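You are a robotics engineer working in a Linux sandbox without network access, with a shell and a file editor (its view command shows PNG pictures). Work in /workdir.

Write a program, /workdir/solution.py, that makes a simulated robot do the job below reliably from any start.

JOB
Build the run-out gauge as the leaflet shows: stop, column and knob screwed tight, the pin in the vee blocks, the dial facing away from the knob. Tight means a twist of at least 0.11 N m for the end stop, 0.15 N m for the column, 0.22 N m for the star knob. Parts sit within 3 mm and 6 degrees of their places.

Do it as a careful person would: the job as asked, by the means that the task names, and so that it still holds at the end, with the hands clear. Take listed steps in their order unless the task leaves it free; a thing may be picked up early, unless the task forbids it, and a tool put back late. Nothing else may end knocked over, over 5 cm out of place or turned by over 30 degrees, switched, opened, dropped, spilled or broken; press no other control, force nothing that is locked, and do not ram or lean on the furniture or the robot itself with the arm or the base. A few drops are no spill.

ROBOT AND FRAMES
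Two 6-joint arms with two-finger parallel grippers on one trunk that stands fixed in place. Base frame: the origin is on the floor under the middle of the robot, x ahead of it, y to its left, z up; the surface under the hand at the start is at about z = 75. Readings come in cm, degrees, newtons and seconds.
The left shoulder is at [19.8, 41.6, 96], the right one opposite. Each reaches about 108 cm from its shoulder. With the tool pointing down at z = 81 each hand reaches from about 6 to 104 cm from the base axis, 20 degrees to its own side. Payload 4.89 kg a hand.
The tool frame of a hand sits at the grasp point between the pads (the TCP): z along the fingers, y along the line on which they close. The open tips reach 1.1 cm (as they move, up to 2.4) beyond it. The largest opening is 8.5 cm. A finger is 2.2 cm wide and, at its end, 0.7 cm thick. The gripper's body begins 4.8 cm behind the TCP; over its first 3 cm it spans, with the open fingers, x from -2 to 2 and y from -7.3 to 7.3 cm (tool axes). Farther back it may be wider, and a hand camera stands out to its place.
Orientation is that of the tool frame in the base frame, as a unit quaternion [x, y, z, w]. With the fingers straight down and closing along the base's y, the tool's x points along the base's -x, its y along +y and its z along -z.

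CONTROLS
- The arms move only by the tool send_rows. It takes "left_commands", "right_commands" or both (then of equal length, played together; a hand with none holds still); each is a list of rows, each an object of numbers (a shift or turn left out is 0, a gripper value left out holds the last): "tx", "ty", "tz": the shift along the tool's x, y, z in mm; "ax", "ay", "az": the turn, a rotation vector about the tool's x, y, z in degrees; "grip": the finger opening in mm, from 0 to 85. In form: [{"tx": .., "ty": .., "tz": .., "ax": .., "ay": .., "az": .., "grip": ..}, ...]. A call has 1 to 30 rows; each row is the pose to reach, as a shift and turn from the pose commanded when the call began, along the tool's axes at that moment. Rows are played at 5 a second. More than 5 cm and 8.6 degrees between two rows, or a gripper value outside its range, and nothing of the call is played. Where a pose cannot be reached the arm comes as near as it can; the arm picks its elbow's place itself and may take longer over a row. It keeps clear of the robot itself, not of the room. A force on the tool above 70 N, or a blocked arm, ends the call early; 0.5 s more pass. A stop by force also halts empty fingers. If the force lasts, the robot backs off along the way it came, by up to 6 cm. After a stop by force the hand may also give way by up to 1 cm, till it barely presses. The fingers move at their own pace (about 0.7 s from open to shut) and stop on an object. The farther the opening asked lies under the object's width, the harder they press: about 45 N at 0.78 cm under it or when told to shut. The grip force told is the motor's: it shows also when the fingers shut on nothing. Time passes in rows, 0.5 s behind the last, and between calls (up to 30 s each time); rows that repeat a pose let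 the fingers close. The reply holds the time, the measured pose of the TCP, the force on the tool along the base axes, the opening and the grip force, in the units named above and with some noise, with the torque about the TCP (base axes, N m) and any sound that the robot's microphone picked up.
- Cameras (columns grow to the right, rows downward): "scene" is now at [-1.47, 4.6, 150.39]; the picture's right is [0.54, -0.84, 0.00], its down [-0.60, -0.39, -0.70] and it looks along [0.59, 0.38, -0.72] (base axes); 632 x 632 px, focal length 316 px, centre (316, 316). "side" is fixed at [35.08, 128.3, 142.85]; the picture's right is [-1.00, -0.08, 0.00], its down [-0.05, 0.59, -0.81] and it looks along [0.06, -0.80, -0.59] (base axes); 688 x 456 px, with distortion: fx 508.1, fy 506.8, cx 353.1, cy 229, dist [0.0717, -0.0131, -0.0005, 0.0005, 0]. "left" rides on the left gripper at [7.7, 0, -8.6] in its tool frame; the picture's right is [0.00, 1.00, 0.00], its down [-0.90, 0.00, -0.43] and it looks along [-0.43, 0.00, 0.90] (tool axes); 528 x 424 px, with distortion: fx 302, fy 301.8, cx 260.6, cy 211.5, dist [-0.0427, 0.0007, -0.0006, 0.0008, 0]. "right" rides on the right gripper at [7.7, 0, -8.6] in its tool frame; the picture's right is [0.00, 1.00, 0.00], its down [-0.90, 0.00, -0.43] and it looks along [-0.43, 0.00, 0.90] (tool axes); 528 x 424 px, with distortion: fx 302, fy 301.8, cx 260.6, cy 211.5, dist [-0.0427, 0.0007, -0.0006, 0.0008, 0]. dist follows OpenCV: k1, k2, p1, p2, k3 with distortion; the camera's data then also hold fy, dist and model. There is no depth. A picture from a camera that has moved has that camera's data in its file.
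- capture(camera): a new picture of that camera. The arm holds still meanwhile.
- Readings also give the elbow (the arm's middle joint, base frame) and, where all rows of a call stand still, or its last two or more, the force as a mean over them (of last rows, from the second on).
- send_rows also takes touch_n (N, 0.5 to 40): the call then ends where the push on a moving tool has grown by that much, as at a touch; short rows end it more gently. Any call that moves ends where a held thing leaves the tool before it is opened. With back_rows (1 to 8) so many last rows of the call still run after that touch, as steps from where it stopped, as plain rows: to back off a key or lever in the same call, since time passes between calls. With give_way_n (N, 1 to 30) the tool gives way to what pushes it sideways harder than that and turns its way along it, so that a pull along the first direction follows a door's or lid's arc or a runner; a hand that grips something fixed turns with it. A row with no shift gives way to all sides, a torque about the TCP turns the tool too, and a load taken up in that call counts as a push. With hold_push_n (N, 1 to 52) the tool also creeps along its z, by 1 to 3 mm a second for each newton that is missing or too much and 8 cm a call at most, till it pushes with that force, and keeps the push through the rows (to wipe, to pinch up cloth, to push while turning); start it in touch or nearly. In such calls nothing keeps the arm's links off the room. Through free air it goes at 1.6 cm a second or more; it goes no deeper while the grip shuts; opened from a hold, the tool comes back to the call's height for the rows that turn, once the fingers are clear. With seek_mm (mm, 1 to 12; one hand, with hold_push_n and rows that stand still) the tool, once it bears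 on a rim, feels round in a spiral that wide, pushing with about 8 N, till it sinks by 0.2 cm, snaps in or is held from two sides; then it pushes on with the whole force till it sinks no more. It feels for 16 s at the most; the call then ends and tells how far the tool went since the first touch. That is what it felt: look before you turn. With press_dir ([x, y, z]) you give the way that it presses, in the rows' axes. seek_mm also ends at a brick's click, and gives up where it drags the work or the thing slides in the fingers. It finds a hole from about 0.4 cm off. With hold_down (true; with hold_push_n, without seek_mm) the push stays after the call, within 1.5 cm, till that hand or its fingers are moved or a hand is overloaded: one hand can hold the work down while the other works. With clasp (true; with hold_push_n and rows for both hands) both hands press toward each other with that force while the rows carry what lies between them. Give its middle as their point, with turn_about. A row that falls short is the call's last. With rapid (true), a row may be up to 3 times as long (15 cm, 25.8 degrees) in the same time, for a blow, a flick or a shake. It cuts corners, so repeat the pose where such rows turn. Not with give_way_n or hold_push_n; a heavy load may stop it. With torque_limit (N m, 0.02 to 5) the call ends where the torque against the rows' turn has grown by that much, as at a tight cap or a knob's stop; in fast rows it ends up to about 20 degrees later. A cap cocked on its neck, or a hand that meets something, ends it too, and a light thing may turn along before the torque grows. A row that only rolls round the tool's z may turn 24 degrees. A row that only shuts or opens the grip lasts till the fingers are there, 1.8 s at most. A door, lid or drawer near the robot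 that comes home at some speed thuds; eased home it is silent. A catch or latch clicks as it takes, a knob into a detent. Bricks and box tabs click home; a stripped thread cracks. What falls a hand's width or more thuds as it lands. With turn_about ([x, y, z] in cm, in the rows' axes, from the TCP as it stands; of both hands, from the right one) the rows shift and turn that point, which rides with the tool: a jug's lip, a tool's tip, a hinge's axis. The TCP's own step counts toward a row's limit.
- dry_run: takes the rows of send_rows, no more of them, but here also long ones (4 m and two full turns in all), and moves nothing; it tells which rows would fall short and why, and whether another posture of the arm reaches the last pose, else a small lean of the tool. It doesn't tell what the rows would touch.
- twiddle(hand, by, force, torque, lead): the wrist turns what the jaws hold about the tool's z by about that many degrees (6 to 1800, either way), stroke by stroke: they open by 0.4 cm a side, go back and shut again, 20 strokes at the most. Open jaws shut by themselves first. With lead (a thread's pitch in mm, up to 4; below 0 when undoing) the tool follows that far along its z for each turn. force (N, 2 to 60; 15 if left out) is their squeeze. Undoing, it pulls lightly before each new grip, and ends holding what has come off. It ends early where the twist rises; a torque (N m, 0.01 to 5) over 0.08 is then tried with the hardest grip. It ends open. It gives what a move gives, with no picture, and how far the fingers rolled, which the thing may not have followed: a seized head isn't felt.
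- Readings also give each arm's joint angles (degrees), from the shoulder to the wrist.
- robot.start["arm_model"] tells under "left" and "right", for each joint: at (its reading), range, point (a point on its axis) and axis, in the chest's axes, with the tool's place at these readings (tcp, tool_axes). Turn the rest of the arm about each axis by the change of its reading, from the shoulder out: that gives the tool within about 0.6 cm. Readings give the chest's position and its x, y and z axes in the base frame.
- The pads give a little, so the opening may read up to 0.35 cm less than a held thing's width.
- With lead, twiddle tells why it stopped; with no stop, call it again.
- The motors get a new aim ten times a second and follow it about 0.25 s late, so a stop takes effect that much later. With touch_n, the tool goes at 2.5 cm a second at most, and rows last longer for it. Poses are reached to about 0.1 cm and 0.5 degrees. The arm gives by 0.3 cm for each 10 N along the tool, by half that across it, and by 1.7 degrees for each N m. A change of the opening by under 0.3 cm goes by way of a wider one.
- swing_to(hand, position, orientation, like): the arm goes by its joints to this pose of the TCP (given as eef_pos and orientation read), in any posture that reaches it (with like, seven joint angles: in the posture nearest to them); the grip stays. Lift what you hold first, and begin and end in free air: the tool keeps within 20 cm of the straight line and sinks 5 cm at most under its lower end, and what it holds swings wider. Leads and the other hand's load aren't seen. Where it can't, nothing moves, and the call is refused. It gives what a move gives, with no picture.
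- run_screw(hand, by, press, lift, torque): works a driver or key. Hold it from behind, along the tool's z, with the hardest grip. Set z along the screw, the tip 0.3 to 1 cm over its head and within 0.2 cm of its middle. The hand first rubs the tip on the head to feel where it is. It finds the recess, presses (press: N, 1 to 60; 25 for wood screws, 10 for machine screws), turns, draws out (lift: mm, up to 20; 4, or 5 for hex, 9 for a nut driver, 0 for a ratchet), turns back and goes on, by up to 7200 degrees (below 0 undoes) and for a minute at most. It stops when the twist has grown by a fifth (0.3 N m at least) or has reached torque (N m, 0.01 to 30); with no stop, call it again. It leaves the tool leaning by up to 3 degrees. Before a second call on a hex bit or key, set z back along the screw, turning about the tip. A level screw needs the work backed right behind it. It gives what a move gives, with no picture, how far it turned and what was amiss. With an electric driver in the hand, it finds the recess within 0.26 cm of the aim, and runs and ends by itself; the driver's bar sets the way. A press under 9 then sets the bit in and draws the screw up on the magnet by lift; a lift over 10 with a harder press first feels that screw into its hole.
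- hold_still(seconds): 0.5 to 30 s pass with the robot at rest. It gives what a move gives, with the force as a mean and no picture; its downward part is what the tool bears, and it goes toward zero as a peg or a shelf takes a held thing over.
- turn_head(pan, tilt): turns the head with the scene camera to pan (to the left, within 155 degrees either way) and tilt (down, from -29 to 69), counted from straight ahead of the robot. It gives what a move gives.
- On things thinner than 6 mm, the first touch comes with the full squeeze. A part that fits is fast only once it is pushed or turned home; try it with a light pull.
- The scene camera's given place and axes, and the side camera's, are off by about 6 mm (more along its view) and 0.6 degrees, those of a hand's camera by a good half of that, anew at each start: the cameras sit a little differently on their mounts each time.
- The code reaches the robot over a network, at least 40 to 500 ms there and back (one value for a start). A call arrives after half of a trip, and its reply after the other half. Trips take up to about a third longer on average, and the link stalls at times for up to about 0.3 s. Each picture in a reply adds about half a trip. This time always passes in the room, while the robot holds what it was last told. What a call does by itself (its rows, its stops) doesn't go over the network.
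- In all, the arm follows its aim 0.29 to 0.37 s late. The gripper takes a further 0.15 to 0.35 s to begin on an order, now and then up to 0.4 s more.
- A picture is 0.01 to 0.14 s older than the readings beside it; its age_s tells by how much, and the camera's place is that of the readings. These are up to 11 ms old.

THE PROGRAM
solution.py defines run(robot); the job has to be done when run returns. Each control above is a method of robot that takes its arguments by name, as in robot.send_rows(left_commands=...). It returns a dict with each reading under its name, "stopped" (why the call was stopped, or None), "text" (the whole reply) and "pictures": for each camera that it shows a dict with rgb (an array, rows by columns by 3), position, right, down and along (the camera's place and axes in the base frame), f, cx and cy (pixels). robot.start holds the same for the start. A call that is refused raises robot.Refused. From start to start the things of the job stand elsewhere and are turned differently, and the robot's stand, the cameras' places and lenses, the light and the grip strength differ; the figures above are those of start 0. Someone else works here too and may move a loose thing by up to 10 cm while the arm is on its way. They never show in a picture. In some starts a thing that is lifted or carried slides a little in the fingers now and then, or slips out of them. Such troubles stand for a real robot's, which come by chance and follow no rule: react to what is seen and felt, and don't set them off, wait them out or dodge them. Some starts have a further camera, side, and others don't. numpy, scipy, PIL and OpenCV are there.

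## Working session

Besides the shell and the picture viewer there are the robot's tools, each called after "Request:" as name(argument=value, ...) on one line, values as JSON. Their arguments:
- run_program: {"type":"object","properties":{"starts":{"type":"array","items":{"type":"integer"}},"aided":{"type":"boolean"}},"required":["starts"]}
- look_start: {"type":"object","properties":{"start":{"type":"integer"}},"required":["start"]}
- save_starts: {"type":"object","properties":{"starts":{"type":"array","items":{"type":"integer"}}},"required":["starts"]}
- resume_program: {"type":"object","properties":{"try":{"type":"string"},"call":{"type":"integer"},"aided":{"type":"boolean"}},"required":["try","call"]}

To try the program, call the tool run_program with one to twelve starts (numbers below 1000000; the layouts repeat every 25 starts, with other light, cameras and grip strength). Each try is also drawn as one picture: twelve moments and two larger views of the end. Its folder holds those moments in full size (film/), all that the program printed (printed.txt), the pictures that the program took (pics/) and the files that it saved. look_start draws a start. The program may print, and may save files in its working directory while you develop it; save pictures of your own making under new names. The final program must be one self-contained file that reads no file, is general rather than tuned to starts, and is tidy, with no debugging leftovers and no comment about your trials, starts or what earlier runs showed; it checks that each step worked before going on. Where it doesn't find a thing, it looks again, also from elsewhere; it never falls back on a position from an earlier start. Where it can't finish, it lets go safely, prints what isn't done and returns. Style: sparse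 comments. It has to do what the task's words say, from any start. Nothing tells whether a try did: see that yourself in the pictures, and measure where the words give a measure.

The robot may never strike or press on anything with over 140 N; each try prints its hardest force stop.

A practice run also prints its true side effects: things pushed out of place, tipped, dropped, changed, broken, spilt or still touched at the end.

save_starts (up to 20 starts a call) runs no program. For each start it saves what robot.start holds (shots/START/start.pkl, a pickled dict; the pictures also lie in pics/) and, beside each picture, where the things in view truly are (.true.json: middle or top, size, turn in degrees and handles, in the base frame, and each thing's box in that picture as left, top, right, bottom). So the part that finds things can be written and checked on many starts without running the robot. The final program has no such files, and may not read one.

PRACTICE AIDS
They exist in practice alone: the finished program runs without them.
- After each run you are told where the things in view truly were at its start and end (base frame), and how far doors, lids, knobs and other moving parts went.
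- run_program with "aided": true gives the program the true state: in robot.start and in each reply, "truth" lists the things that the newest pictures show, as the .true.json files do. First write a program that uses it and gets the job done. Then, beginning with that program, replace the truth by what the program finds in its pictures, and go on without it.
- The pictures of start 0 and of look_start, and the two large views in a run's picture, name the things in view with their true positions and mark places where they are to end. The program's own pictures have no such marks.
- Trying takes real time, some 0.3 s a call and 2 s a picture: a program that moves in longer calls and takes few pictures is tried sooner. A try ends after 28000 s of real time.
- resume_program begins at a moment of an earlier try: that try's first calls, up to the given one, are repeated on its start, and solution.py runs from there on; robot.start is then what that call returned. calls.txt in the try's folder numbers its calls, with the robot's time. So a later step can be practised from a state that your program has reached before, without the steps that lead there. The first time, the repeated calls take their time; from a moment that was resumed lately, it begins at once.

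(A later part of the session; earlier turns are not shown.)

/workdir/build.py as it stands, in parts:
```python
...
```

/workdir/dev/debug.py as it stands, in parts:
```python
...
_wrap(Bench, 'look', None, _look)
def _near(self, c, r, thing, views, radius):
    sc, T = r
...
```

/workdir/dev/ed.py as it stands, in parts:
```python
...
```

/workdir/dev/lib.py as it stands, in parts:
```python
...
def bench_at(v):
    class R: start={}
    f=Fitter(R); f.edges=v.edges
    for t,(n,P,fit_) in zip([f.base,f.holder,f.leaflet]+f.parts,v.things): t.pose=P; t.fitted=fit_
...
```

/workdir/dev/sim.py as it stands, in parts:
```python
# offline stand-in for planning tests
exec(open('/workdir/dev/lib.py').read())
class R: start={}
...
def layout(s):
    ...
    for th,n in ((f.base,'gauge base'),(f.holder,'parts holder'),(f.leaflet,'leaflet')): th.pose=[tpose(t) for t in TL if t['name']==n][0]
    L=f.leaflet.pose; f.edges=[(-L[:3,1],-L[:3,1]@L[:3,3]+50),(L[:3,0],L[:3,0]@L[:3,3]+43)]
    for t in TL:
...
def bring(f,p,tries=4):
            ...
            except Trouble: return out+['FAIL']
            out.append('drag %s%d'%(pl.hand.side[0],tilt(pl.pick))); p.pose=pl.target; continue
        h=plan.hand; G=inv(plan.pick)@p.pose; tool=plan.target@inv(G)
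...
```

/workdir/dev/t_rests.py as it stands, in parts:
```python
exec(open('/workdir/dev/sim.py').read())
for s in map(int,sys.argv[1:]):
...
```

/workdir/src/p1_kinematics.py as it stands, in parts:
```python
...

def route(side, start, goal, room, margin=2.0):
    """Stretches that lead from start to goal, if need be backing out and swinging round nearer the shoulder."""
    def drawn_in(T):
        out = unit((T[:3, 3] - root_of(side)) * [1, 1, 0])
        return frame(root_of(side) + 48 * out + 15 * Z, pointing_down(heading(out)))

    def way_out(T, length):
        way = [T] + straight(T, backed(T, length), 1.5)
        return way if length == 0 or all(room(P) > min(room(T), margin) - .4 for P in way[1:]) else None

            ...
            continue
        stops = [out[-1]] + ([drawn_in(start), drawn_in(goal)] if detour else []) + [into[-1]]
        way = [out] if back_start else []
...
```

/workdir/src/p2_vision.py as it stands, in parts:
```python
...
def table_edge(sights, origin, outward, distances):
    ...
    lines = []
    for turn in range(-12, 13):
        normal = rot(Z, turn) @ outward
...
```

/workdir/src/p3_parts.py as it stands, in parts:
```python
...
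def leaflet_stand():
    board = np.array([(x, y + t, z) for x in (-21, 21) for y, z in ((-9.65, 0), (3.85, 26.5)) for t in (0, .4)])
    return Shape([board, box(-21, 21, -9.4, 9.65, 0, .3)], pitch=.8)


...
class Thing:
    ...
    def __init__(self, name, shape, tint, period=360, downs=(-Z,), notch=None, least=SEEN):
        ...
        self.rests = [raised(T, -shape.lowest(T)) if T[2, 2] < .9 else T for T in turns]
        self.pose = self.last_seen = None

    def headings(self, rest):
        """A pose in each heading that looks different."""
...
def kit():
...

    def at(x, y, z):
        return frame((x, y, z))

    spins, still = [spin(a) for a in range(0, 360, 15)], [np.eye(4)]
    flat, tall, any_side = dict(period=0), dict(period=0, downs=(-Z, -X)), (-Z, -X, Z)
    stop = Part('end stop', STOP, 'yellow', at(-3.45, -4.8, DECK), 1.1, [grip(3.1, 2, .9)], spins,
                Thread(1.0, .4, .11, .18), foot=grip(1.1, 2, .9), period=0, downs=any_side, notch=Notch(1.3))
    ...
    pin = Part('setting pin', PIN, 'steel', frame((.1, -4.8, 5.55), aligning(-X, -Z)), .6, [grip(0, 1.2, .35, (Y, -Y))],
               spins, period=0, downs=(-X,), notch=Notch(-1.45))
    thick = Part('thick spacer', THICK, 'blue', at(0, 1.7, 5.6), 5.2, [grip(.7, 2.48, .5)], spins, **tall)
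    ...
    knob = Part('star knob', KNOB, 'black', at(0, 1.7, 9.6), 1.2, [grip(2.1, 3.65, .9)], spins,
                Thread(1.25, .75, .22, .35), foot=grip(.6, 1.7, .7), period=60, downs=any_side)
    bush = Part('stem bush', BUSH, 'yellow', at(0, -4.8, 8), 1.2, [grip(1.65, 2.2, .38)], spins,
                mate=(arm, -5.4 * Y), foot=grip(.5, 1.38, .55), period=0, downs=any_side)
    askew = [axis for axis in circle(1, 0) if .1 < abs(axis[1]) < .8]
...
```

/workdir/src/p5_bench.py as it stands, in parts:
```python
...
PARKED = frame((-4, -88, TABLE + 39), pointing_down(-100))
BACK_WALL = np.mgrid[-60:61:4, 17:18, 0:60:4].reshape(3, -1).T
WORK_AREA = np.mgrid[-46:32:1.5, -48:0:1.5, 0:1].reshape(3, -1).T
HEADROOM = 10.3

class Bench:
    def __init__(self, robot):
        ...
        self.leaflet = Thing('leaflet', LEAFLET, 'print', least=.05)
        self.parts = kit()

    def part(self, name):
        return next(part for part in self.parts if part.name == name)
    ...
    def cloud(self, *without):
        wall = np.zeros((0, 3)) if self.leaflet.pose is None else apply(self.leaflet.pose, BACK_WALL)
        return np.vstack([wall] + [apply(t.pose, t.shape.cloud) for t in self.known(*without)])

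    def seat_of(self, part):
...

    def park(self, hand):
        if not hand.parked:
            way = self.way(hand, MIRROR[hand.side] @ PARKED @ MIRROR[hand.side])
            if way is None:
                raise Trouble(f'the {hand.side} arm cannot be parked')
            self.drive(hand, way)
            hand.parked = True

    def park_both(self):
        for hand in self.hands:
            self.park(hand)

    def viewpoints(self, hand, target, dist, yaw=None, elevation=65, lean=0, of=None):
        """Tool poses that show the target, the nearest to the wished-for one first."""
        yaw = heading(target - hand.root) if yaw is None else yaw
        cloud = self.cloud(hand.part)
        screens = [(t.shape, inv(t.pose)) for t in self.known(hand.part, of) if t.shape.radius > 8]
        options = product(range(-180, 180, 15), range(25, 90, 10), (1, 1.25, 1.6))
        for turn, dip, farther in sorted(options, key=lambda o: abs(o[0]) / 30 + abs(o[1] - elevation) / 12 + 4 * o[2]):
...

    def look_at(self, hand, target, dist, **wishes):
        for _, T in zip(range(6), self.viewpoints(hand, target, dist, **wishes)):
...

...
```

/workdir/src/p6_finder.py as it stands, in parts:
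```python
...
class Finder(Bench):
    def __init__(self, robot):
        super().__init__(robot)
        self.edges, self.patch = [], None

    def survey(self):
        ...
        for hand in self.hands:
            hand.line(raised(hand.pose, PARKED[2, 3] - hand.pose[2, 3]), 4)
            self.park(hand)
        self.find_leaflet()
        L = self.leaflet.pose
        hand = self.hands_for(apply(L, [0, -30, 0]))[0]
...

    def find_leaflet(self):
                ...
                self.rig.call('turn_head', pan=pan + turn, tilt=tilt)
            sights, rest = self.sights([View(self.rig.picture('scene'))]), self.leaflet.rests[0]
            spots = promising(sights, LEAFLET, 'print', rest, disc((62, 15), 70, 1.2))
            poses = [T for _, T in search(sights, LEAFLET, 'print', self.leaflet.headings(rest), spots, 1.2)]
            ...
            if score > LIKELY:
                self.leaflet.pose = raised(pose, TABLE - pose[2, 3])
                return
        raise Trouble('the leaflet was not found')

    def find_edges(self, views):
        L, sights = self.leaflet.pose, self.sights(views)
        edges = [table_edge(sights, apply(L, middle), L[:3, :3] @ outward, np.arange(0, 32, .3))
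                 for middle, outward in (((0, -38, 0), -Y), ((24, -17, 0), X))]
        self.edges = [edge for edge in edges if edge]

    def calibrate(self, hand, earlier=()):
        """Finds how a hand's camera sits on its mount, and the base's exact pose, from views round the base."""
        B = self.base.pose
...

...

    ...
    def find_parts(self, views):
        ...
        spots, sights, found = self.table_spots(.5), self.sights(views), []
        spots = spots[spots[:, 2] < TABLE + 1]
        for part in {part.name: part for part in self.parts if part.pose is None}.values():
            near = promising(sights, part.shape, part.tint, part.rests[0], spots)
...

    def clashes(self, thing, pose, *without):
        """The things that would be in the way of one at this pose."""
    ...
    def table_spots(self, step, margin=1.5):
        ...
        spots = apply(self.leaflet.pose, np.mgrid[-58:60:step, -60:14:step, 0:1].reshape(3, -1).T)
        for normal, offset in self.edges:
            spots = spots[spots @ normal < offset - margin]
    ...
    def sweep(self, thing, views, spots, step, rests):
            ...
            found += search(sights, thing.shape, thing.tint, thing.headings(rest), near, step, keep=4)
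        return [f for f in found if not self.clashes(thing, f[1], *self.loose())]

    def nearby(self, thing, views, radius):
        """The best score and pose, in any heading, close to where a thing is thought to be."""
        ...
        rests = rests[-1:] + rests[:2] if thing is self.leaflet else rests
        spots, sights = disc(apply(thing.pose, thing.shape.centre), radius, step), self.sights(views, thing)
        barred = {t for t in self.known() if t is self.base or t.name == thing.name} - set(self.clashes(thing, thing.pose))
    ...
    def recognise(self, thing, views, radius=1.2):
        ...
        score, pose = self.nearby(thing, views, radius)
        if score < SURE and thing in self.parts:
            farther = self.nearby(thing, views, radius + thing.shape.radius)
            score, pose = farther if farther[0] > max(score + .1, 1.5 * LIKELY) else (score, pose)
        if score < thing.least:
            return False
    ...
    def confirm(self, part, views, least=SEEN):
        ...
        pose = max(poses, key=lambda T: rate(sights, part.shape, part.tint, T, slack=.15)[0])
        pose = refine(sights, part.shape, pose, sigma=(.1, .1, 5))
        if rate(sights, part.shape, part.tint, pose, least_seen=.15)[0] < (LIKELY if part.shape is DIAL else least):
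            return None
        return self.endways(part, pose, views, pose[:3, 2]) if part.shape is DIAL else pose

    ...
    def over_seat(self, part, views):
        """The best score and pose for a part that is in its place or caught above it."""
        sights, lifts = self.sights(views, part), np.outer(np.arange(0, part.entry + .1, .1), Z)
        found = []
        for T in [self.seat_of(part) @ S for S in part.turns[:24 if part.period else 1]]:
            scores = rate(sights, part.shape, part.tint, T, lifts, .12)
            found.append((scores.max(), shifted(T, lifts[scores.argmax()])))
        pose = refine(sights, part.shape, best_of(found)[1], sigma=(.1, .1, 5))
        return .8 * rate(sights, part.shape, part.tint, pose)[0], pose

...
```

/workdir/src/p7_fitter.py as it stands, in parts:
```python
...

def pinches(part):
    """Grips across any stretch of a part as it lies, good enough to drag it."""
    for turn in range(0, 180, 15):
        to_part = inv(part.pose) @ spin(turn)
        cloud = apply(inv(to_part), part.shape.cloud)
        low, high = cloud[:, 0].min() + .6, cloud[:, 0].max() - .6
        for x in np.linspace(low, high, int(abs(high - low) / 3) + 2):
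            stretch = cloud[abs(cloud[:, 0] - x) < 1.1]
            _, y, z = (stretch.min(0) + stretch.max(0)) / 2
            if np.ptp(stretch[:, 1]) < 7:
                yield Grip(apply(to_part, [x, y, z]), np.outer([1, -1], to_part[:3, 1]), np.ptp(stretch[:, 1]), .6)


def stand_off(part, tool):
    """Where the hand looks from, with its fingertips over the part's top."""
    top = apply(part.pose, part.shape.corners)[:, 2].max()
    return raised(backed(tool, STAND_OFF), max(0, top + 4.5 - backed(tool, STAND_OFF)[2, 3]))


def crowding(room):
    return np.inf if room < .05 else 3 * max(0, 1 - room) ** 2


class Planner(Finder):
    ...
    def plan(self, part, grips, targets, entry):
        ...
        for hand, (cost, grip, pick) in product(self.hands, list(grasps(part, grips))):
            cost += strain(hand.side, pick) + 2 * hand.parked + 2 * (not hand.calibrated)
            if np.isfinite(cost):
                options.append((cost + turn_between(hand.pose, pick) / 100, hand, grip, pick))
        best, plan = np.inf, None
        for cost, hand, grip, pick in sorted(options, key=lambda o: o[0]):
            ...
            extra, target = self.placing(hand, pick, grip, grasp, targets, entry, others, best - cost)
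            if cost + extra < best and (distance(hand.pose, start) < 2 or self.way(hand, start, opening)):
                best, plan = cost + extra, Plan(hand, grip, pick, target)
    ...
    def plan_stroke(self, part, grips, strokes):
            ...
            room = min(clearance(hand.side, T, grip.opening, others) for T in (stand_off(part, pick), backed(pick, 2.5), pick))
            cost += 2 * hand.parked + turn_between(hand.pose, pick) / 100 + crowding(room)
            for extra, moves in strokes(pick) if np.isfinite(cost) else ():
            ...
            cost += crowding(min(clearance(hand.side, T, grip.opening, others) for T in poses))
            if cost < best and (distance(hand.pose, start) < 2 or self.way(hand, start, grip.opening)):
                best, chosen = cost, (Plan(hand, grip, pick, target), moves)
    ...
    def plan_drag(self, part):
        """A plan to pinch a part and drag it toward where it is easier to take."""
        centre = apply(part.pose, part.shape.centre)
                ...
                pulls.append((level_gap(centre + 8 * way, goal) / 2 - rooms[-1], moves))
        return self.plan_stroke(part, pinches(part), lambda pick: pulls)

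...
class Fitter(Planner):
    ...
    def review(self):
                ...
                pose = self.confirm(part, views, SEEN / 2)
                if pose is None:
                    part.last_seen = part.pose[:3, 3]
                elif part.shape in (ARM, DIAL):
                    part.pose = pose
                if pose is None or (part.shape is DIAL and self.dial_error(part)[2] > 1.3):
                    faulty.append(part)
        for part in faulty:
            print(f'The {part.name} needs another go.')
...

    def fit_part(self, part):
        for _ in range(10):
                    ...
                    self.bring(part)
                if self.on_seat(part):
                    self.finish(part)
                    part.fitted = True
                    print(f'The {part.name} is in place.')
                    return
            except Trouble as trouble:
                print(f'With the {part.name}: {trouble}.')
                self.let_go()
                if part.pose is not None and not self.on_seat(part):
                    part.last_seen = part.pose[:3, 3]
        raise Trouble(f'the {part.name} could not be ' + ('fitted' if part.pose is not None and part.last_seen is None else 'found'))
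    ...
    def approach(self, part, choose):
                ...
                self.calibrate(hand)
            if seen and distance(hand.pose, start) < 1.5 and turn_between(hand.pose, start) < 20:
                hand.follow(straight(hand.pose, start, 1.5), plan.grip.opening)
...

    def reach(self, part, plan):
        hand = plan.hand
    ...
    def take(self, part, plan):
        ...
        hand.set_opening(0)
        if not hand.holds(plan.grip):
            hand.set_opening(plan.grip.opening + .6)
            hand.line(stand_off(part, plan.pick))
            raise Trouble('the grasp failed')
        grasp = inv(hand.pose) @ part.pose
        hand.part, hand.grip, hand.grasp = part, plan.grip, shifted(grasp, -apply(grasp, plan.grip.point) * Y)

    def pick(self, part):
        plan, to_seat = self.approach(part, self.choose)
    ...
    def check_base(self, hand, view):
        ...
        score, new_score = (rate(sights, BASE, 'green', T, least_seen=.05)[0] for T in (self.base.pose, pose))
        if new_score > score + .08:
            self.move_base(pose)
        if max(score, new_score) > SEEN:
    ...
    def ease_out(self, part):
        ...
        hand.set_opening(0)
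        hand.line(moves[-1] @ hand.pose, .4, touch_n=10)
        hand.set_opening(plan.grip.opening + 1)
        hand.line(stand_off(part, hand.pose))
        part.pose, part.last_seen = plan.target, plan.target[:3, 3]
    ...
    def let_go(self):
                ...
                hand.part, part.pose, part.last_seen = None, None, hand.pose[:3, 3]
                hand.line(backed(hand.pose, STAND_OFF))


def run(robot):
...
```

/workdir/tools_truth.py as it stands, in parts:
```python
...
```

View /workdir/pics/show.png

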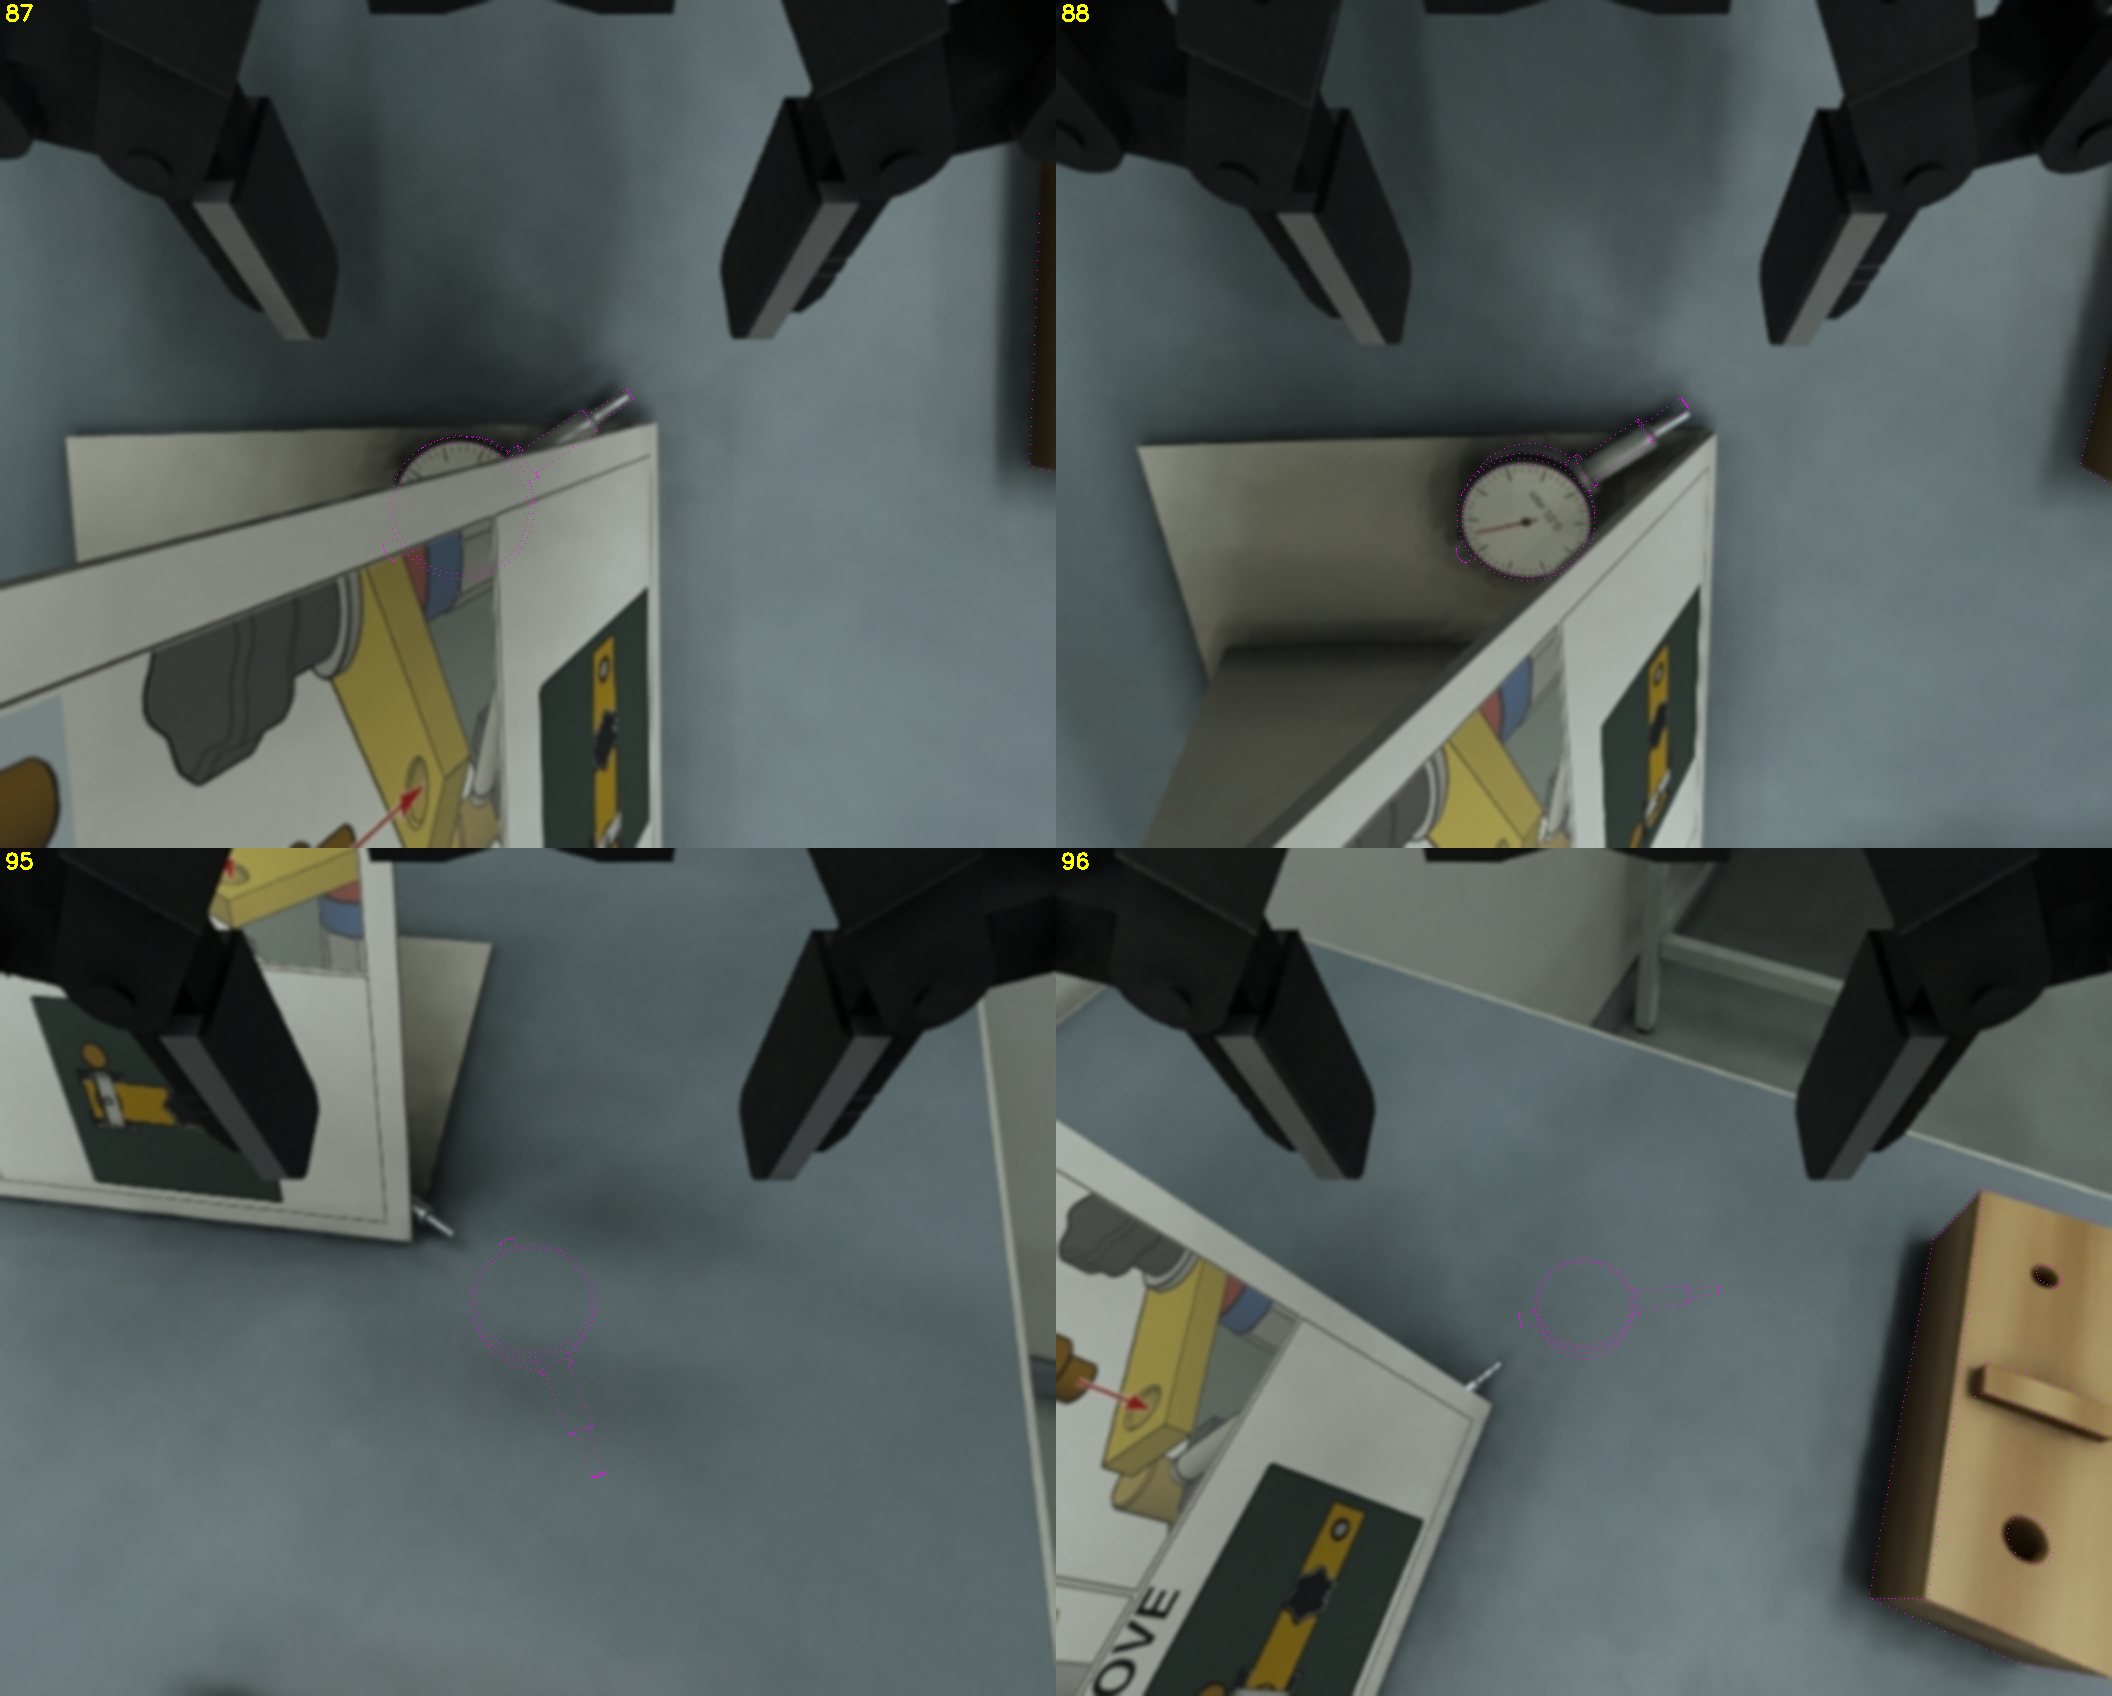

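```bash
cd /workdir && cat > /tmp/e.py <<'EOF'
import sys; sys.path.insert(0,'dev')
from ed import *
# ---- parts
sub(P,"""    return Shape([board, box(-21, 21, -9.4, 9.65, 0, .3)], pitch=.8)
""","""    foot = box(-21, 21, -9.4, 9.65, 0, .3)
    gussets = np.array([(x, y, z) for x in (-12.8, 12.8) for y, z in ((-9.2, .2), (8.7, .2), (2.4, 22.5))])
    return Shape([board, foot, gussets], pitch=.8, painted=[board, foot])
""")
sub(P,"""        self.pose = self.last_seen = None
""","""        self.pose = self.last_seen = None
        self.empty_spots = []
""")
sub(P,"""    def at(x, y, z):
        return frame((x, y, z))
""","""    def at(x, y, z):
        return frame((x, y, z))

    def slanting(angle):
        return (*any_side, rot(-Y, angle) @ -X)
""")
sub(P,"foot=grip(.6, 1.7, .7), period=60, downs=any_side)","foot=grip(.6, 1.7, .7), period=60, downs=slanting(28))")
sub(P,"foot=grip(.5, 1.38, .55), period=0, downs=any_side)","foot=grip(.5, 1.38, .55), period=0, downs=slanting(20))")
sub(P,"downs=(-X,), notch=Notch(-1.45))","downs=(-X,), notch=Notch(-1.45), least=.3)")
# ---- kinematics
sub(K,"""def route(side, start, goal, room, margin=2.0):
    \"\"\"Stretches that lead from start to goal, if need be backing out and swinging round nearer the shoulder.\"\"\"
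    def drawn_in(T):
        out = unit((T[:3, 3] - root_of(side)) * [1, 1, 0])
        return frame(root_of(side) + 48 * out + 15 * Z, pointing_down(heading(out)))

""","""def drawn_in(side, T):
    \"\"\"A high pose in the same direction, near enough to the shoulder to swing round.\"\"\"
    out = unit((T[:3, 3] - root_of(side)) * [1, 1, 0])
    return frame(root_of(side) + 47 * out + 18 * Z, pointing_down(heading(out)))


def route(side, start, goal, room, margin=2.0):
    \"\"\"Stretches that lead from start to goal, if need be backing out and swinging round nearer the shoulder.\"\"\"
""")
sub(K,"[drawn_in(start), drawn_in(goal)]","[drawn_in(side, start), drawn_in(side, goal)]")
sub(K,"min(room(T), margin) - .4 for P in way[1:])","min(room(T), 1.2) - .4 for P in way[1:])")
# ---- bench
sub(B,"BACK_WALL = np.mgrid[-60:61:4, 17:18, 0:60:4].reshape(3, -1).T\n","WALL = np.mgrid[-70:150:4, 0:1, 0:70:4].reshape(3, -1).T\n")
sub(B,"HEADROOM = 10.3","TABLE_DEPTH, HEADROOM = 80.0, 10.3")
sub(B,"""        self.parts = kit()
""","""        self.parts = kit()
        self.edges = {}
""")
sub(B,"""        wall = np.zeros((0, 3)) if self.leaflet.pose is None else apply(self.leaflet.pose, BACK_WALL)
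        return np.vstack([wall] + [apply(t.pose, t.shape.cloud) for t in self.known(*without)])
""","""        return np.vstack([self.wall()] + [apply(t.pose, t.shape.cloud) for t in self.known(*without)])

    def wall(self):
        \"\"\"Points on the wall that the table stands against.\"\"\"
        if not self.edges:
            return np.zeros((0, 3))
        (normal, offset), middle = self.edges['front'], self.leaflet.pose[:3, 3]
        return apply(frame(middle + (offset - TABLE_DEPTH - middle @ normal) * normal, rot(Z, heading(normal) + 90)), WALL)
""")
between(B,"    def park(self, hand):","    def park_both",'''    def park(self, hand):
        if not hand.parked:
            self.drive(hand, self.way_home(hand))
            hand.parked = True

    def way_home(self, hand):
        """The way to the parking place. A hand that is hemmed in first edges out toward more room."""
        for _ in range(8):
            way = self.way(hand, MIRROR[hand.side] @ PARKED @ MIRROR[hand.side])
            if way:
                return way
            cloud, start = self.cloud(hand.part), hand.pose
            steps = [start[:3, :3] @ -Z, Z, *circle(1, 0, n=8), *circle(.7, .7, n=8)]
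            rooms = np.array([[clearance(hand.side, shifted(start, k * step), hand.gap, cloud) for k in (1, 2, 3)] for step in steps])
            hand.line(shifted(start, 3 * steps[(2 * rooms.min(1) + rooms[:, -1]).argmax()]), .5, touch_n=8)
        raise Trouble(f'the {hand.side} arm is hemmed in')

''')
between(B,"        cloud = self.cloud(hand.part)\n        screens","    def look_at",'''        cloud, load = self.cloud(hand.part), hand.part and (hand.part.shape, hand.grasp)
        patch = target + np.r_[[.3 * Z], circle(2, .5, n=6)]
        screens = [(t.shape, inv(t.pose)) for t in self.known(hand.part, of) if t.shape.radius > 8]
        options = []
        for turn, dip, farther in product(range(-180, 180, 15), range(25, 90, 10), (1, 1.25, 1.6)):
            R = pointing_down(yaw + turn, 90 - LENS_PITCH - dip + lean)
            eye = target - pointing_down(yaw + turn, 90 - dip)[:, 2] * dist * farther
            T = frame(eye - R @ LENS, R)
            if in_range(joints(hand.side, T)) and gripper(hand.gap if hand.part else OPEN).lowest(T) > TABLE + HEADROOM:
                hidden = np.any([shape.hides(apply(to, patch), apply(to, eye)) for shape, to in screens] or [[False]], axis=0)
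                if not hidden[0]:
                    options.append((abs(turn) / 30 + abs(dip - elevation) / 12 + 4 * farther + 10 * hidden.mean(), T))
        for _, T in sorted(options, key=lambda o: o[0]):
            if clearance(hand.side, T, OPEN, cloud, load) > 2.2:
                yield T

''')
# ---- finder
sub(F,"self.edges, self.patch = [], None","self.patch = None")
sub(F,"""            hand.line(raised(hand.pose, PARKED[2, 3] - hand.pose[2, 3]), 4)
            self.park(hand)
""","""            hand.line(raised(hand.pose, PARKED[2, 3] - hand.pose[2, 3]), 4)
            self.drive(hand, self.way(hand, drawn_in(hand.side, hand.pose)) or [[hand.pose] * 2])
            self.park(hand)
""")
sub(F,"""            sights, rest = self.sights([View(self.rig.picture('scene'))]), self.leaflet.rests[0]
""","""            views = [View(self.rig.picture('scene'))]
            sights, rest = self.sights(views), self.leaflet.rests[0]
""")
sub(F,"""                self.leaflet.pose = raised(pose, TABLE - pose[2, 3])
                return
""","""                self.leaflet.pose = raised(pose, TABLE - pose[2, 3])
                return self.find_edges(views)
""")
between(F,"    def find_edges","    def calibrate",'''    def find_edges(self, views):
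        """The table's front and right edges as (normal, offset); one that doesn't show is taken to be far out."""
        L, sights = self.leaflet.pose, self.sights(views)
        for name, middle, outward in (('front', (0, -38, 0), -L[:3, 1]), ('right', (24, -17, 0), L[:3, 0])):
            unseen = self.edges.get(name, (outward, apply(L, middle) @ outward + 24))
            self.edges[name] = table_edge(sights, apply(L, middle), outward, np.arange(0, 36, .3)) or unseen

''')
sub(V,"for turn in range(-12, 13):","for turn in range(-21, 22):")
sub(F,"for normal, offset in self.edges:","for normal, offset in self.edges.values():")
sub(F,"""        spots = spots[spots[:, 2] < TABLE + 1]
""","""        spots = spots[(spots[:, 2] == TABLE) & ~self.by_leaflet(spots)]
""")
sub(F,"""    def clashes(self, thing""",'''    def by_leaflet(self, points):
        return (abs(apply(inv(self.leaflet.pose), points)[..., :2]) < [22, 11]).all(-1)

    def clashes(self, thing''')
sub(F,"""        return [f for f in found if not self.clashes(thing, f[1], *self.loose())]
""",'''        return [(score * self.credit(thing, T), T) for score, T in found if not self.clashes(thing, T, *self.loose())]

    def credit(self, thing, pose):
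        """A find counts for less among the leaflet's many edges, and where a closer look has shown nothing."""
        centre = apply(pose, thing.shape.centre)
        return .75 ** (self.by_leaflet(centre) + sum(level_gap(centre, spot) < 1.5 for spot in thing.empty_spots))
''')
between(F,"    def nearby","        spots, sights = disc",'''    def nearby(self, thing, views, radius, rest=None):
        """The best score and pose, in any heading, close to where a thing is thought to be."""
        step, rests = max(.25, radius / 12), thing.headings(raised(thing.pose, -TABLE) if rest is None else rest)
        rests = rests[-1:] + rests[:2] if thing is self.leaflet else rests
''')
between(F,"        if score < SURE and thing in self.parts:","        if score < thing.least:",'''        if thing in self.parts and score < (SURE if thing.pose[2, 2] > .9 or thing.shape is PIN else 1):
            support = thing.shape.lowest(thing.pose) - TABLE
            rests = [raised(rest, support - thing.shape.lowest(rest)) for rest in thing.rests]
            other = best_of(self.nearby(thing, views, radius + thing.shape.radius * (score < SURE), rest) for rest in rests)
            score, pose = other if other[0] > max(score + .08, 1.5 * LIKELY) else (score, pose)
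''')
sub(F,"""        pose = refine(sights, part.shape, pose, sigma=(.1, .1, 5))
        if rate(sights, part.shape, part.tint, pose, least_seen=.15)[0] < (LIKELY if part.shape is DIAL else least):
            return None
""","""        poses = [refine(sights, part.shape, pose, sigma=(.1, .1, 5))]
        if part.mate:
            poses += [sharpen(sights, part.shape, part.tint, T, .5, 12) for T in (part.pose, pose)]
        score, pose = best_of((rate(sights, part.shape, part.tint, T, least_seen=.15)[0], T) for T in poses)
        if score < (LIKELY if part.shape is DIAL else least):
            return None
""")
sub(F,"""        pose = refine(sights, part.shape, best_of(found)[1], sigma=(.1, .1, 5))
        return""","""        pose = refine(sights, part.shape, best_of(found)[1], sigma=(.1, .1, 5))
        return""")
sub(F,"""        sights, lifts = self.sights(views, part), np.outer(np.arange(0, part.entry + .1, .1), Z)
        found = []
""","""        sights, found = self.sights(views, part), []
        aside = disc((0, 0), .55 if part.mate else 0, .17) * [1, 1, 0]
        lifts = (np.outer(np.arange(0, part.entry + .1, .1), Z)[:, None] + aside).reshape(-1, 3)
""")
# ---- planner
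between(T,"def pinches(part):","def stand_off",'''def pinches(part):
    """Grips across any stretch of a part where its sides don't taper, good enough to drag it."""
    for turn in range(0, 180, 15):
        to_part = inv(part.pose) @ spin(turn)
        cloud = apply(inv(to_part), part.shape.cloud)
        low, high = cloud[:, 0].min() + .6, cloud[:, 0].max() - .6
        for x in np.linspace(low, high, int(abs(high - low) / 3) + 2):
            stretch, longer = (cloud[abs(cloud[:, 0] - x) < half] for half in (1.1, 1.9))
            (_, y, z), width = (stretch.min(0) + stretch.max(0)) / 2, np.ptp(stretch[:, 1])
            if width < 6 and np.ptp(longer[:, 1]) < width + .5:
                yield Grip(apply(to_part, [x, y, z]), np.outer([1, -1], to_part[:3, 1]), width, .6, width / 2)


def dabs(part):
    """Spots on a part's top where the shut fingertips can bear, to drag what they cannot pinch."""
    cloud = apply(part.pose, part.shape.cloud)
    top = cloud[cloud[:, 2] > cloud[:, 2].max() - .05]
    middle = (top.min(0) + top.max(0)) / 2
    for spot in [middle] + [(middle + top[(top @ way).argmax()]) / 2 for way in circle(1, 0, n=6)]:
        yield Grip(apply(inv(part.pose), spot + .25 * Z), circle(1, 0, n=12) @ part.pose[:3, :3], 0, 0, 8 + norm(spot - middle))


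''')
sub(T,"""def crowding(room):""",'''def stands_at(hand, pose):
    return distance(hand.pose, pose) < 1.5 and turn_between(hand.pose, pose) < 20


def bother(hand, part, pick):
    """The cost of getting a hand ready for a grasp."""
    return (2 * hand.parked + 2 * (not hand.calibrated) + 3 * (not stands_at(hand, stand_off(part, pick)))
            + turn_between(hand.pose, pick) / 100)


def crowding(room):''')
sub(T,"""            cost += strain(hand.side, pick) + 2 * hand.parked + 2 * (not hand.calibrated)
            if np.isfinite(cost):
                options.append((cost + turn_between(hand.pose, pick) / 100, hand, grip, pick))
""","""            if np.isfinite(cost := cost + strain(hand.side, pick)):
                options.append((cost + bother(hand, part, pick), hand, grip, pick))
""")
sub(T,"if cost + extra < best and (distance(hand.pose, start) < 2 or self.way","if cost + extra < best and (stands_at(hand, start) or self.way")
sub(T,"cost += 2 * hand.parked + turn_between(hand.pose, pick) / 100 + crowding(room)","cost += bother(hand, part, pick) + crowding(room)")
sub(T,"if cost < best and (distance(hand.pose, start) < 2 or self.way","if cost < best and (stands_at(hand, start) or self.way")
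sub(T,'"""A plan to pinch a part and drag it toward where it is easier to take."""','"""A plan to drag a part toward where it is easier to take."""')
sub(T,"return self.plan_stroke(part, pinches(part), lambda pick: pulls)","return self.plan_stroke(part, chain(pinches(part), dabs(part)), lambda pick: pulls)")
# ---- fitter
sub(T,"""                if pose is None:
                    part.last_seen = part.pose[:3, 3]
                elif part.shape in (ARM, DIAL):
                    part.pose = pose
                if pose is None or (part.shape is DIAL and self.dial_error(part)[2] > 1.3):
                    faulty.append(part)
""","""                if pose is not None and part.shape in (ARM, DIAL):
                    part.pose = pose
                if pose is None and not self.captive(part):
                    part.last_seen = part.pose[:3, 3]
                if part.last_seen is not None or (part.shape is DIAL and self.dial_error(part)[2] > 1.3):
                    faulty.append(part)
""")
sub(T,"""    def fit_part(self, part):""",'''    def captive(self, part):
        """Whether a part is clamped under the tightened knob."""
        knob = self.part('star knob')
        return knob.fitted and level_gap(part.seat[:3, 3], knob.seat[:3, 3]) < 1.5

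    def fit_part(self, part):''')
sub(T,"if seen and distance(hand.pose, start) < 1.5 and turn_between(hand.pose, start) < 20:","if seen and stands_at(hand, start):")
sub(T,"""            if self.on_seat(part):
                pose = self.confirm(part, views)
                seen, part.pose = pose is not None, part.pose if pose is None else pose
            else:
                seen = self.recognise(part, views)
            if not seen:
                part.last_seen = part.pose[:3, 3]
                raise Trouble('it is no longer where it was')
""","""            if self.on_seat(part):
                pose = self.confirm(part, views)
                seen, part.pose = pose is not None, part.pose if pose is None else pose
            elif exposure(self.sights(views, part), part.shape, part.pose) < .6 and self.by_leaflet(part.pose[:3, 3]):
                seen = True
            else:
                seen = self.recognise(part, views)
            if not seen:
                self.miss(part, 'it is no longer where it was')
""")
sub(T,"""    def reach(self, part, plan):""",'''    def miss(self, part, reason):
        part.last_seen = apply(part.pose, part.shape.centre)
        part.empty_spots.append(part.last_seen)
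        raise Trouble(reason)

    def reach(self, part, plan):''')
sub(T,"""        if not hand.holds(plan.grip):
            hand.set_opening(plan.grip.opening + .6)
            hand.line(stand_off(part, plan.pick))
            raise Trouble('the grasp failed')
""","""        if not hand.holds(plan.grip):
            empty = hand.gap < .3
            hand.set_opening(plan.grip.opening + .6)
            hand.line(stand_off(part, plan.pick))
            if empty:
                self.miss(part, 'the fingers shut on nothing')
            raise Trouble('the grasp failed')
""")
sub(T,"""        if new_score > score + .08:
            self.move_base(pose)""","""        if new_score > score + .08 and (view.pose[2, 2] < -.7 or distance(pose, self.base.pose) > .5):
            self.move_base(pose)""")
sub(T,"""        hand.line(moves[-1] @ hand.pose, .4, touch_n=10)
        hand.set_opening(plan.grip.opening + 1)
""","""        if plan.grip.width:
            hand.line(moves[-1] @ hand.pose, .4, touch_n=10)
            hand.set_opening(plan.grip.opening + 1)
        else:
            rows = [hand.pose] * 8 + straight(hand.pose, moves[-1] @ hand.pose, .4)
            hand.follow(rows, hold_push_n=4, press_dir=(-hand.pose[2, :3]).tolist())
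            hand.line(raised(hand.pose, .8), .4)
""")
sub(T,"""                hand.line(backed(hand.pose, STAND_OFF))
""","""                hand.line(backed(hand.pose, STAND_OFF))
            if not hand.parked:
                self.way_home(hand)
""")
sub('/workdir/dev/debug.py',"def _near(self, c, r, thing, views, radius):","def _near(self, c, r, thing, views, radius, rest=None):")
sub('/workdir/dev/lib.py',"f.edges=v.edges","f.edges=v.edges if isinstance(v.edges,dict) else dict(zip(('front','right'),v.edges))")
sub('/workdir/dev/sim.py',"f.edges=[(-L[:3,1],-L[:3,1]@L[:3,3]+50),(L[:3,0],L[:3,0]@L[:3,3]+43)]","n=rot(Z,180 if yaw(L)>-112 else 135)@X; m=np.cross(Z,n); f.edges=dict(front=(n,n@L[:3,3]+53),right=(m,m@L[:3,3]+45))")
EOF
python3 /tmp/e.py && cat > /tmp/a.py <<'EOF'
exec(open('/workdir/dev/sim.py').read())
for p in kit():
    if len(p.rests)>3: print(p.name,p.rests[3].round(2), np.sort(apply(p.rests[3],p.shape.corners)[:,2])[:8])
# edges from the scene view
for d in sorted(glob.glob('runs/017_start*'))+['runs/014_start5','runs/016_start1','runs/016_start7','runs/015_start18','runs/014_start4']:
    x=pickle.load(open(d+'/v001.pkl','rb')); L=x[4][2][1]
    fn=sorted(glob.glob(d+'/pics/*_scene.png'))[-1]; pic=json.load(open(fn[:-3]+'json')); pic['rgb']=cv2.imread(fn)[...,::-1].copy()
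    f=Fitter(R); f.leaflet.pose=L; t=time.process_time(); f.find_edges([View(pic)]); a=[(round(heading(n)),round(float(o),1)) for n,o in f.edges.values()]
    f.edges={}; f.find_edges([lv(d+'/v%03d.pkl'%k) for k in range(1,7)]); b=[(round(heading(n)),round(float(o),1)) for n,o in f.edges.values()]
    print(d[5:],a,b,'%.1f'%(time.process_time()-t), f.wall()[[0,-1]].round().tolist())
EOF
python3 /tmp/a.py
```

```text
star knob [[ 0.47  0.   -0.88  0.  ]
 [ 0.    1.    0.    0.  ]
 [ 0.88  0.    0.47  0.75]
 [ 0.    0.    0.    1.  ]] [0.   0.03 0.03 0.03 0.03 0.07 0.07 0.09]
stem bush [[ 0.34  0.   -0.94  0.  ]
 [ 0.    1.    0.    0.  ]
 [ 0.94  0.    0.34  0.62]
 [ 0.    0.    0.    1.  ]] [0.   0.   0.03 0.03 0.04 0.04 0.05 0.08]
017_start0 [(-178, -23.5), (-90, 0.9)] [(180, -22.9), (-90, 0.3)] 1.9 [[103.0, 112.0, 75.0], [103.0, -104.0, 143.0]]
017_start17 [(135, -27.2), (-134, -3.0)] [(135, -28.1), (-134, -3.6)] 2.0 [[159.0, 5.0, 75.0], [5.0, -147.0, 143.0]]
017_start2 [(135, -19.0), (-135, -8.8)] [(136, -19.0), (-135, -9.1)] 2.0 [[160.0, 22.0, 75.0], [9.0, -133.0, 143.0]]
017_start21 [(136, -32.4), (-134, -8.2)] [(135, -32.6), (-135, -9.4)] 1.7 [[170.0, 9.0, 75.0], [16.0, -142.0, 143.0]]
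017_start24 [(134, -38.4), (-135, 0.8)] [(134, -37.5), (-136, 0.6)] 2.2 [[166.0, -2.0, 75.0], [12.0, -153.0, 143.0]]
017_start3 [(134, -30.4), (-136, 0.7)] [(135, -33.4), (-135, 1.0)] 2.1 [[166.0, 7.0, 75.0], [14.0, -147.0, 143.0]]
017_start8 [(-180, -28.8), (-90, 6.0)] [(-180, -28.5), (-90, 6.0)] 2.3 [[108.0, 108.0, 75.0], [109.0, -108.0, 143.0]]
017_start9 [(135, -22.1), (-135, -8.1)] [(135, -23.9), (-135, -8.7)] 2.3 [[158.0, 12.0, 75.0], [6.0, -142.0, 143.0]]
014_start5 [(179, -33.2), (-90, 46.3)] [(179, -33.5), (-91, 44.8)] 1.9 [[114.0, 77.0, 75.0], [112.0, -139.0, 143.0]]
016_start1 [(-180, -22.0), (-90, 7.2)] [(-180, -22.9), (-90, 5.4)] 2.3 [[102.0, 97.0, 75.0], [103.0, -119.0, 143.0]]
016_start7 [(-155, -51.0), (-89, -3.9)] [(180, -17.4), (-90, -4.3)] 2.3 [[98.0, 125.0, 75.0], [97.0, -91.0, 143.0]]
015_start18 [(135, -38.3), (-135, 5.8)] [(135, -38.0), (-135, 5.2)] 2.2 [[160.0, -7.0, 75.0], [7.0, -159.0, 143.0]]
014_start4 [(176, -17.0), (-90, -4.2)] [(-180, -18.7), (-90, -4.5)] 2.4 [[99.0, 116.0, 75.0], [99.0, -100.0, 143.0]]
```

```bash
cd /workdir && cat dev/t_plan.py && sed -i "s/out.append('drag %s%d'%(pl.hand.side\[0\],tilt(pl.pick)))/out.append('drag %s%d w%.1f'%(pl.hand.side[0],tilt(pl.pick),pl.grip.width))/" dev/sim.py && (timeout 550 python3 dev/t_plan.py 8 21 24 2 > /tmp/p1.txt 2>&1 & timeout 550 python3 dev/t_plan.py 5 18 13 20 > /tmp/p2.txt 2>&1; wait; cat /tmp/p1.txt /tmp/p2.txt)
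```

```text
exec(open('/workdir/dev/sim.py').read())
for s in map(int,sys.argv[1:]):
    f=layout(s); t0=time.time()
    if f is None: print(s,'no leaflet'); continue
    for p in f.parts:
        if p.pose is not None:
            o=bring(f,p)
            if len(o)>2 or o[-1]!='OK': f.out.append(p.name+': '+', '.join(o))
        p.pose=f.seat_of(p)
    print(s,' | '.join(f.out),'%.0fs'%(time.time()-t0),flush=True)
8 dial indicator: drag l60 w0.0, l g0 15>15 rest0, l g0 45>45, OK 61s
21 gauge arm: drag l30 w3.4, r g1 30>30, OK 47s
24 vee block: l g0 0>0 rest0, r g0 0>0, OK | vee block: l g0 30>30 rest0, r g1 0>0, OK 38s
2  18s
5  29s
18 dial indicator: r g0 0>0 rest0, r g0 45>45, OK 70s
13  29s
20  24s
```

```bash
cd /workdir && cat > dev/exp_part.py <<'EOF'
# dev only: skip the survey with the state of an earlier run, and work on one part
_JOBS = {31.39: ('017_start8', 47, 'dial indicator'), 50.87: ('017_start21', 19, 'gauge arm')}
def _build(self):
    import glob
    run_, n, name = _JOBS[min(_JOBS, key=lambda k: abs(k - self.rig.now['left_eef_pos'][0]))]
    for hand in self.hands:
        hand.line(raised(hand.pose, PARKED[2, 3] - hand.pose[2, 3]), 4)
        self.drive(hand, self.way(hand, drawn_in(hand.side, hand.pose)) or [[hand.pose] * 2])
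        self.park(hand)
    x = pickle.load(open('/workdir/runs/%s/v%03d.pkl' % (run_, n), 'rb'))
    for t, (_, P, _) in zip([self.base, self.holder, self.leaflet] + self.parts, x[4]): t.pose = P
    self.edges = dict(zip(('front', 'right'), x[9]))
    for fn in sorted(glob.glob('/workdir/runs/%s/v*.pkl' % run_))[n - 1:]:
        y = pickle.load(open(fn, 'rb'))
        h = self.hands[SIDES.index(y[7])]
        if abs(y[3] - np.eye(4)).max() > 1e-6: h.mount, h.calibrated = y[3], True
    self.patch = Delaunay([t.pose[:2, 3] for t in self.known() if t.pose is not None])
    part = self.part(name); log([(t.name, _p(t.pose)) for t in self.known()])
    for k in range(4):
        try:
            if part.last_seen is not None and not self.recover(part): break
            try:
                plan, to_seat = self.choose(part)
                if to_seat: return log('>>> REACHABLE')
            except OutOfReach: pass
            self.bring(part)
        except Trouble as trouble:
            print(trouble); self.let_go(); part.last_seen = part.pose[:3, 3]
Fitter.build = _build
EOF
grep -n "FOUND" runs/017_start21/log.txt | head -1; grep -n "  view" runs/017_start21/log.txt | sed -n 15,24p | cut -c1-60; python3 build.py dev/debug.py dev/exp_part.py
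```

```text
47:  88    191 FOUND base (81.73 -5.97 75.10 y-143.2 t0.0)
19:  52    109   view 15 left (79.29 -6.82 86.71 y-162.5 t17
20:  55    113   view 16 left (81.27 -9.69 86.65 y-152.1 t17
21:  58    118   view 17 left (79.73 -3.53 86.88 y-72.8 t179
22:  61    123   view 18 left (76.41 -8.73 97.89 y-152.5 t17
28:  67    148   view 19 right (59.71 -19.60 95.36 y-114.6 t
29:  70    153   view 20 right (56.69 -14.58 94.91 y165.8 t1
33:  73    160   view 21 right (56.34 -27.24 95.01 y-120.5 t
34:  76    165   view 22 right (54.42 -21.58 94.88 y159.8 t1
38:  79    173   view 23 right (57.48 -23.68 94.85 y-117.2 t
39:  82    178   view 24 right (55.22 -18.40 95.01 y162.4 t1
2108 lines
```

```bash
cd /workdir && sed -n 44,66p runs/017_start21/log.txt | cut -c1-110; sed -i "s/('017_start21', 19,/('017_start21', 27,/" dev/exp_part.py; python3 build.py dev/debug.py dev/exp_part.py
```

```text
  88    191   view 26 right (60.50 -8.55 94.87 y169.2 t177.5)
  88    191   sweep parts holder [25, 26] ['0.27 (62.24 -15.75 75.00 y-113.2 t0.0)', '0.22 (62.02 -15.61 75.00
  88    191   inspect parts holder [64.5  -9.33 77.6 ] True (62.24 -15.75 75.00 y-113.2 t0.0)
  88    191 FOUND base (81.73 -5.97 75.10 y-143.2 t0.0)
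  88    191 FOUND parts holder (62.24 -15.75 75.00 y-113.2 t0.0)
  88    191 FOUND leaflet (102.04 -20.51 75.00 y-138.0 t0.0)
  88    191 FOUND end stop (67.54 4.20 75.00 y1.1 t0.0)
  88    191 FOUND column (59.89 -2.10 75.00 y20.4 t0.0)
  88    191 FOUND guide rod (64.41 -10.69 75.40 y-113.2 t0.0)
  88    191 FOUND vee block (83.89 29.11 75.00 y142.7 t0.0)
  88    191 FOUND vee block (86.79 9.25 75.00 y-14.7 t0.0)
  88    191 FOUND setting pin (94.40 24.37 75.60 y-161.8 t90.0)
  88    191 FOUND thick spacer (82.09 15.90 75.00 y3.6 t0.0)
  88    191 FOUND thin spacer (47.66 -9.28 75.00 y-0.4 t0.0)
  88    191 FOUND gauge arm (98.64 6.27 75.00 y-7.6 t0.0)
  88    191 FOUND washer (62.51 -15.10 80.20 y-113.2 t0.0)
  88    191 FOUND star knob (64.00 9.50 75.00 y28.9 t0.0)
  88    191 FOUND stem bush (66.71 -27.30 75.00 y0.6 t0.0)
  88    191 FOUND dial indicator (41.80 -18.96 75.00 y31.3 t0.0)
  88    191 ==== PART end stop (67.54 4.20 75.00 y1.1 t0.0) seat (81.62 -0.06 77.60 y-143.2 t0.0) cpu 111
  88    191   plan right grip 0 tilt 0 (67.54 4.20 79.60 y-163.9 t180.0) seat (81.62 -0.06 77.60 y6.8 t0.0)
  91    225   view 27 right (74.08 -9.70 103.46 y-154.9 t179.7)
  94    229   view 28 right (78.61 -3.00 86.96 y-154.3 t179.4)
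2108 lines
```

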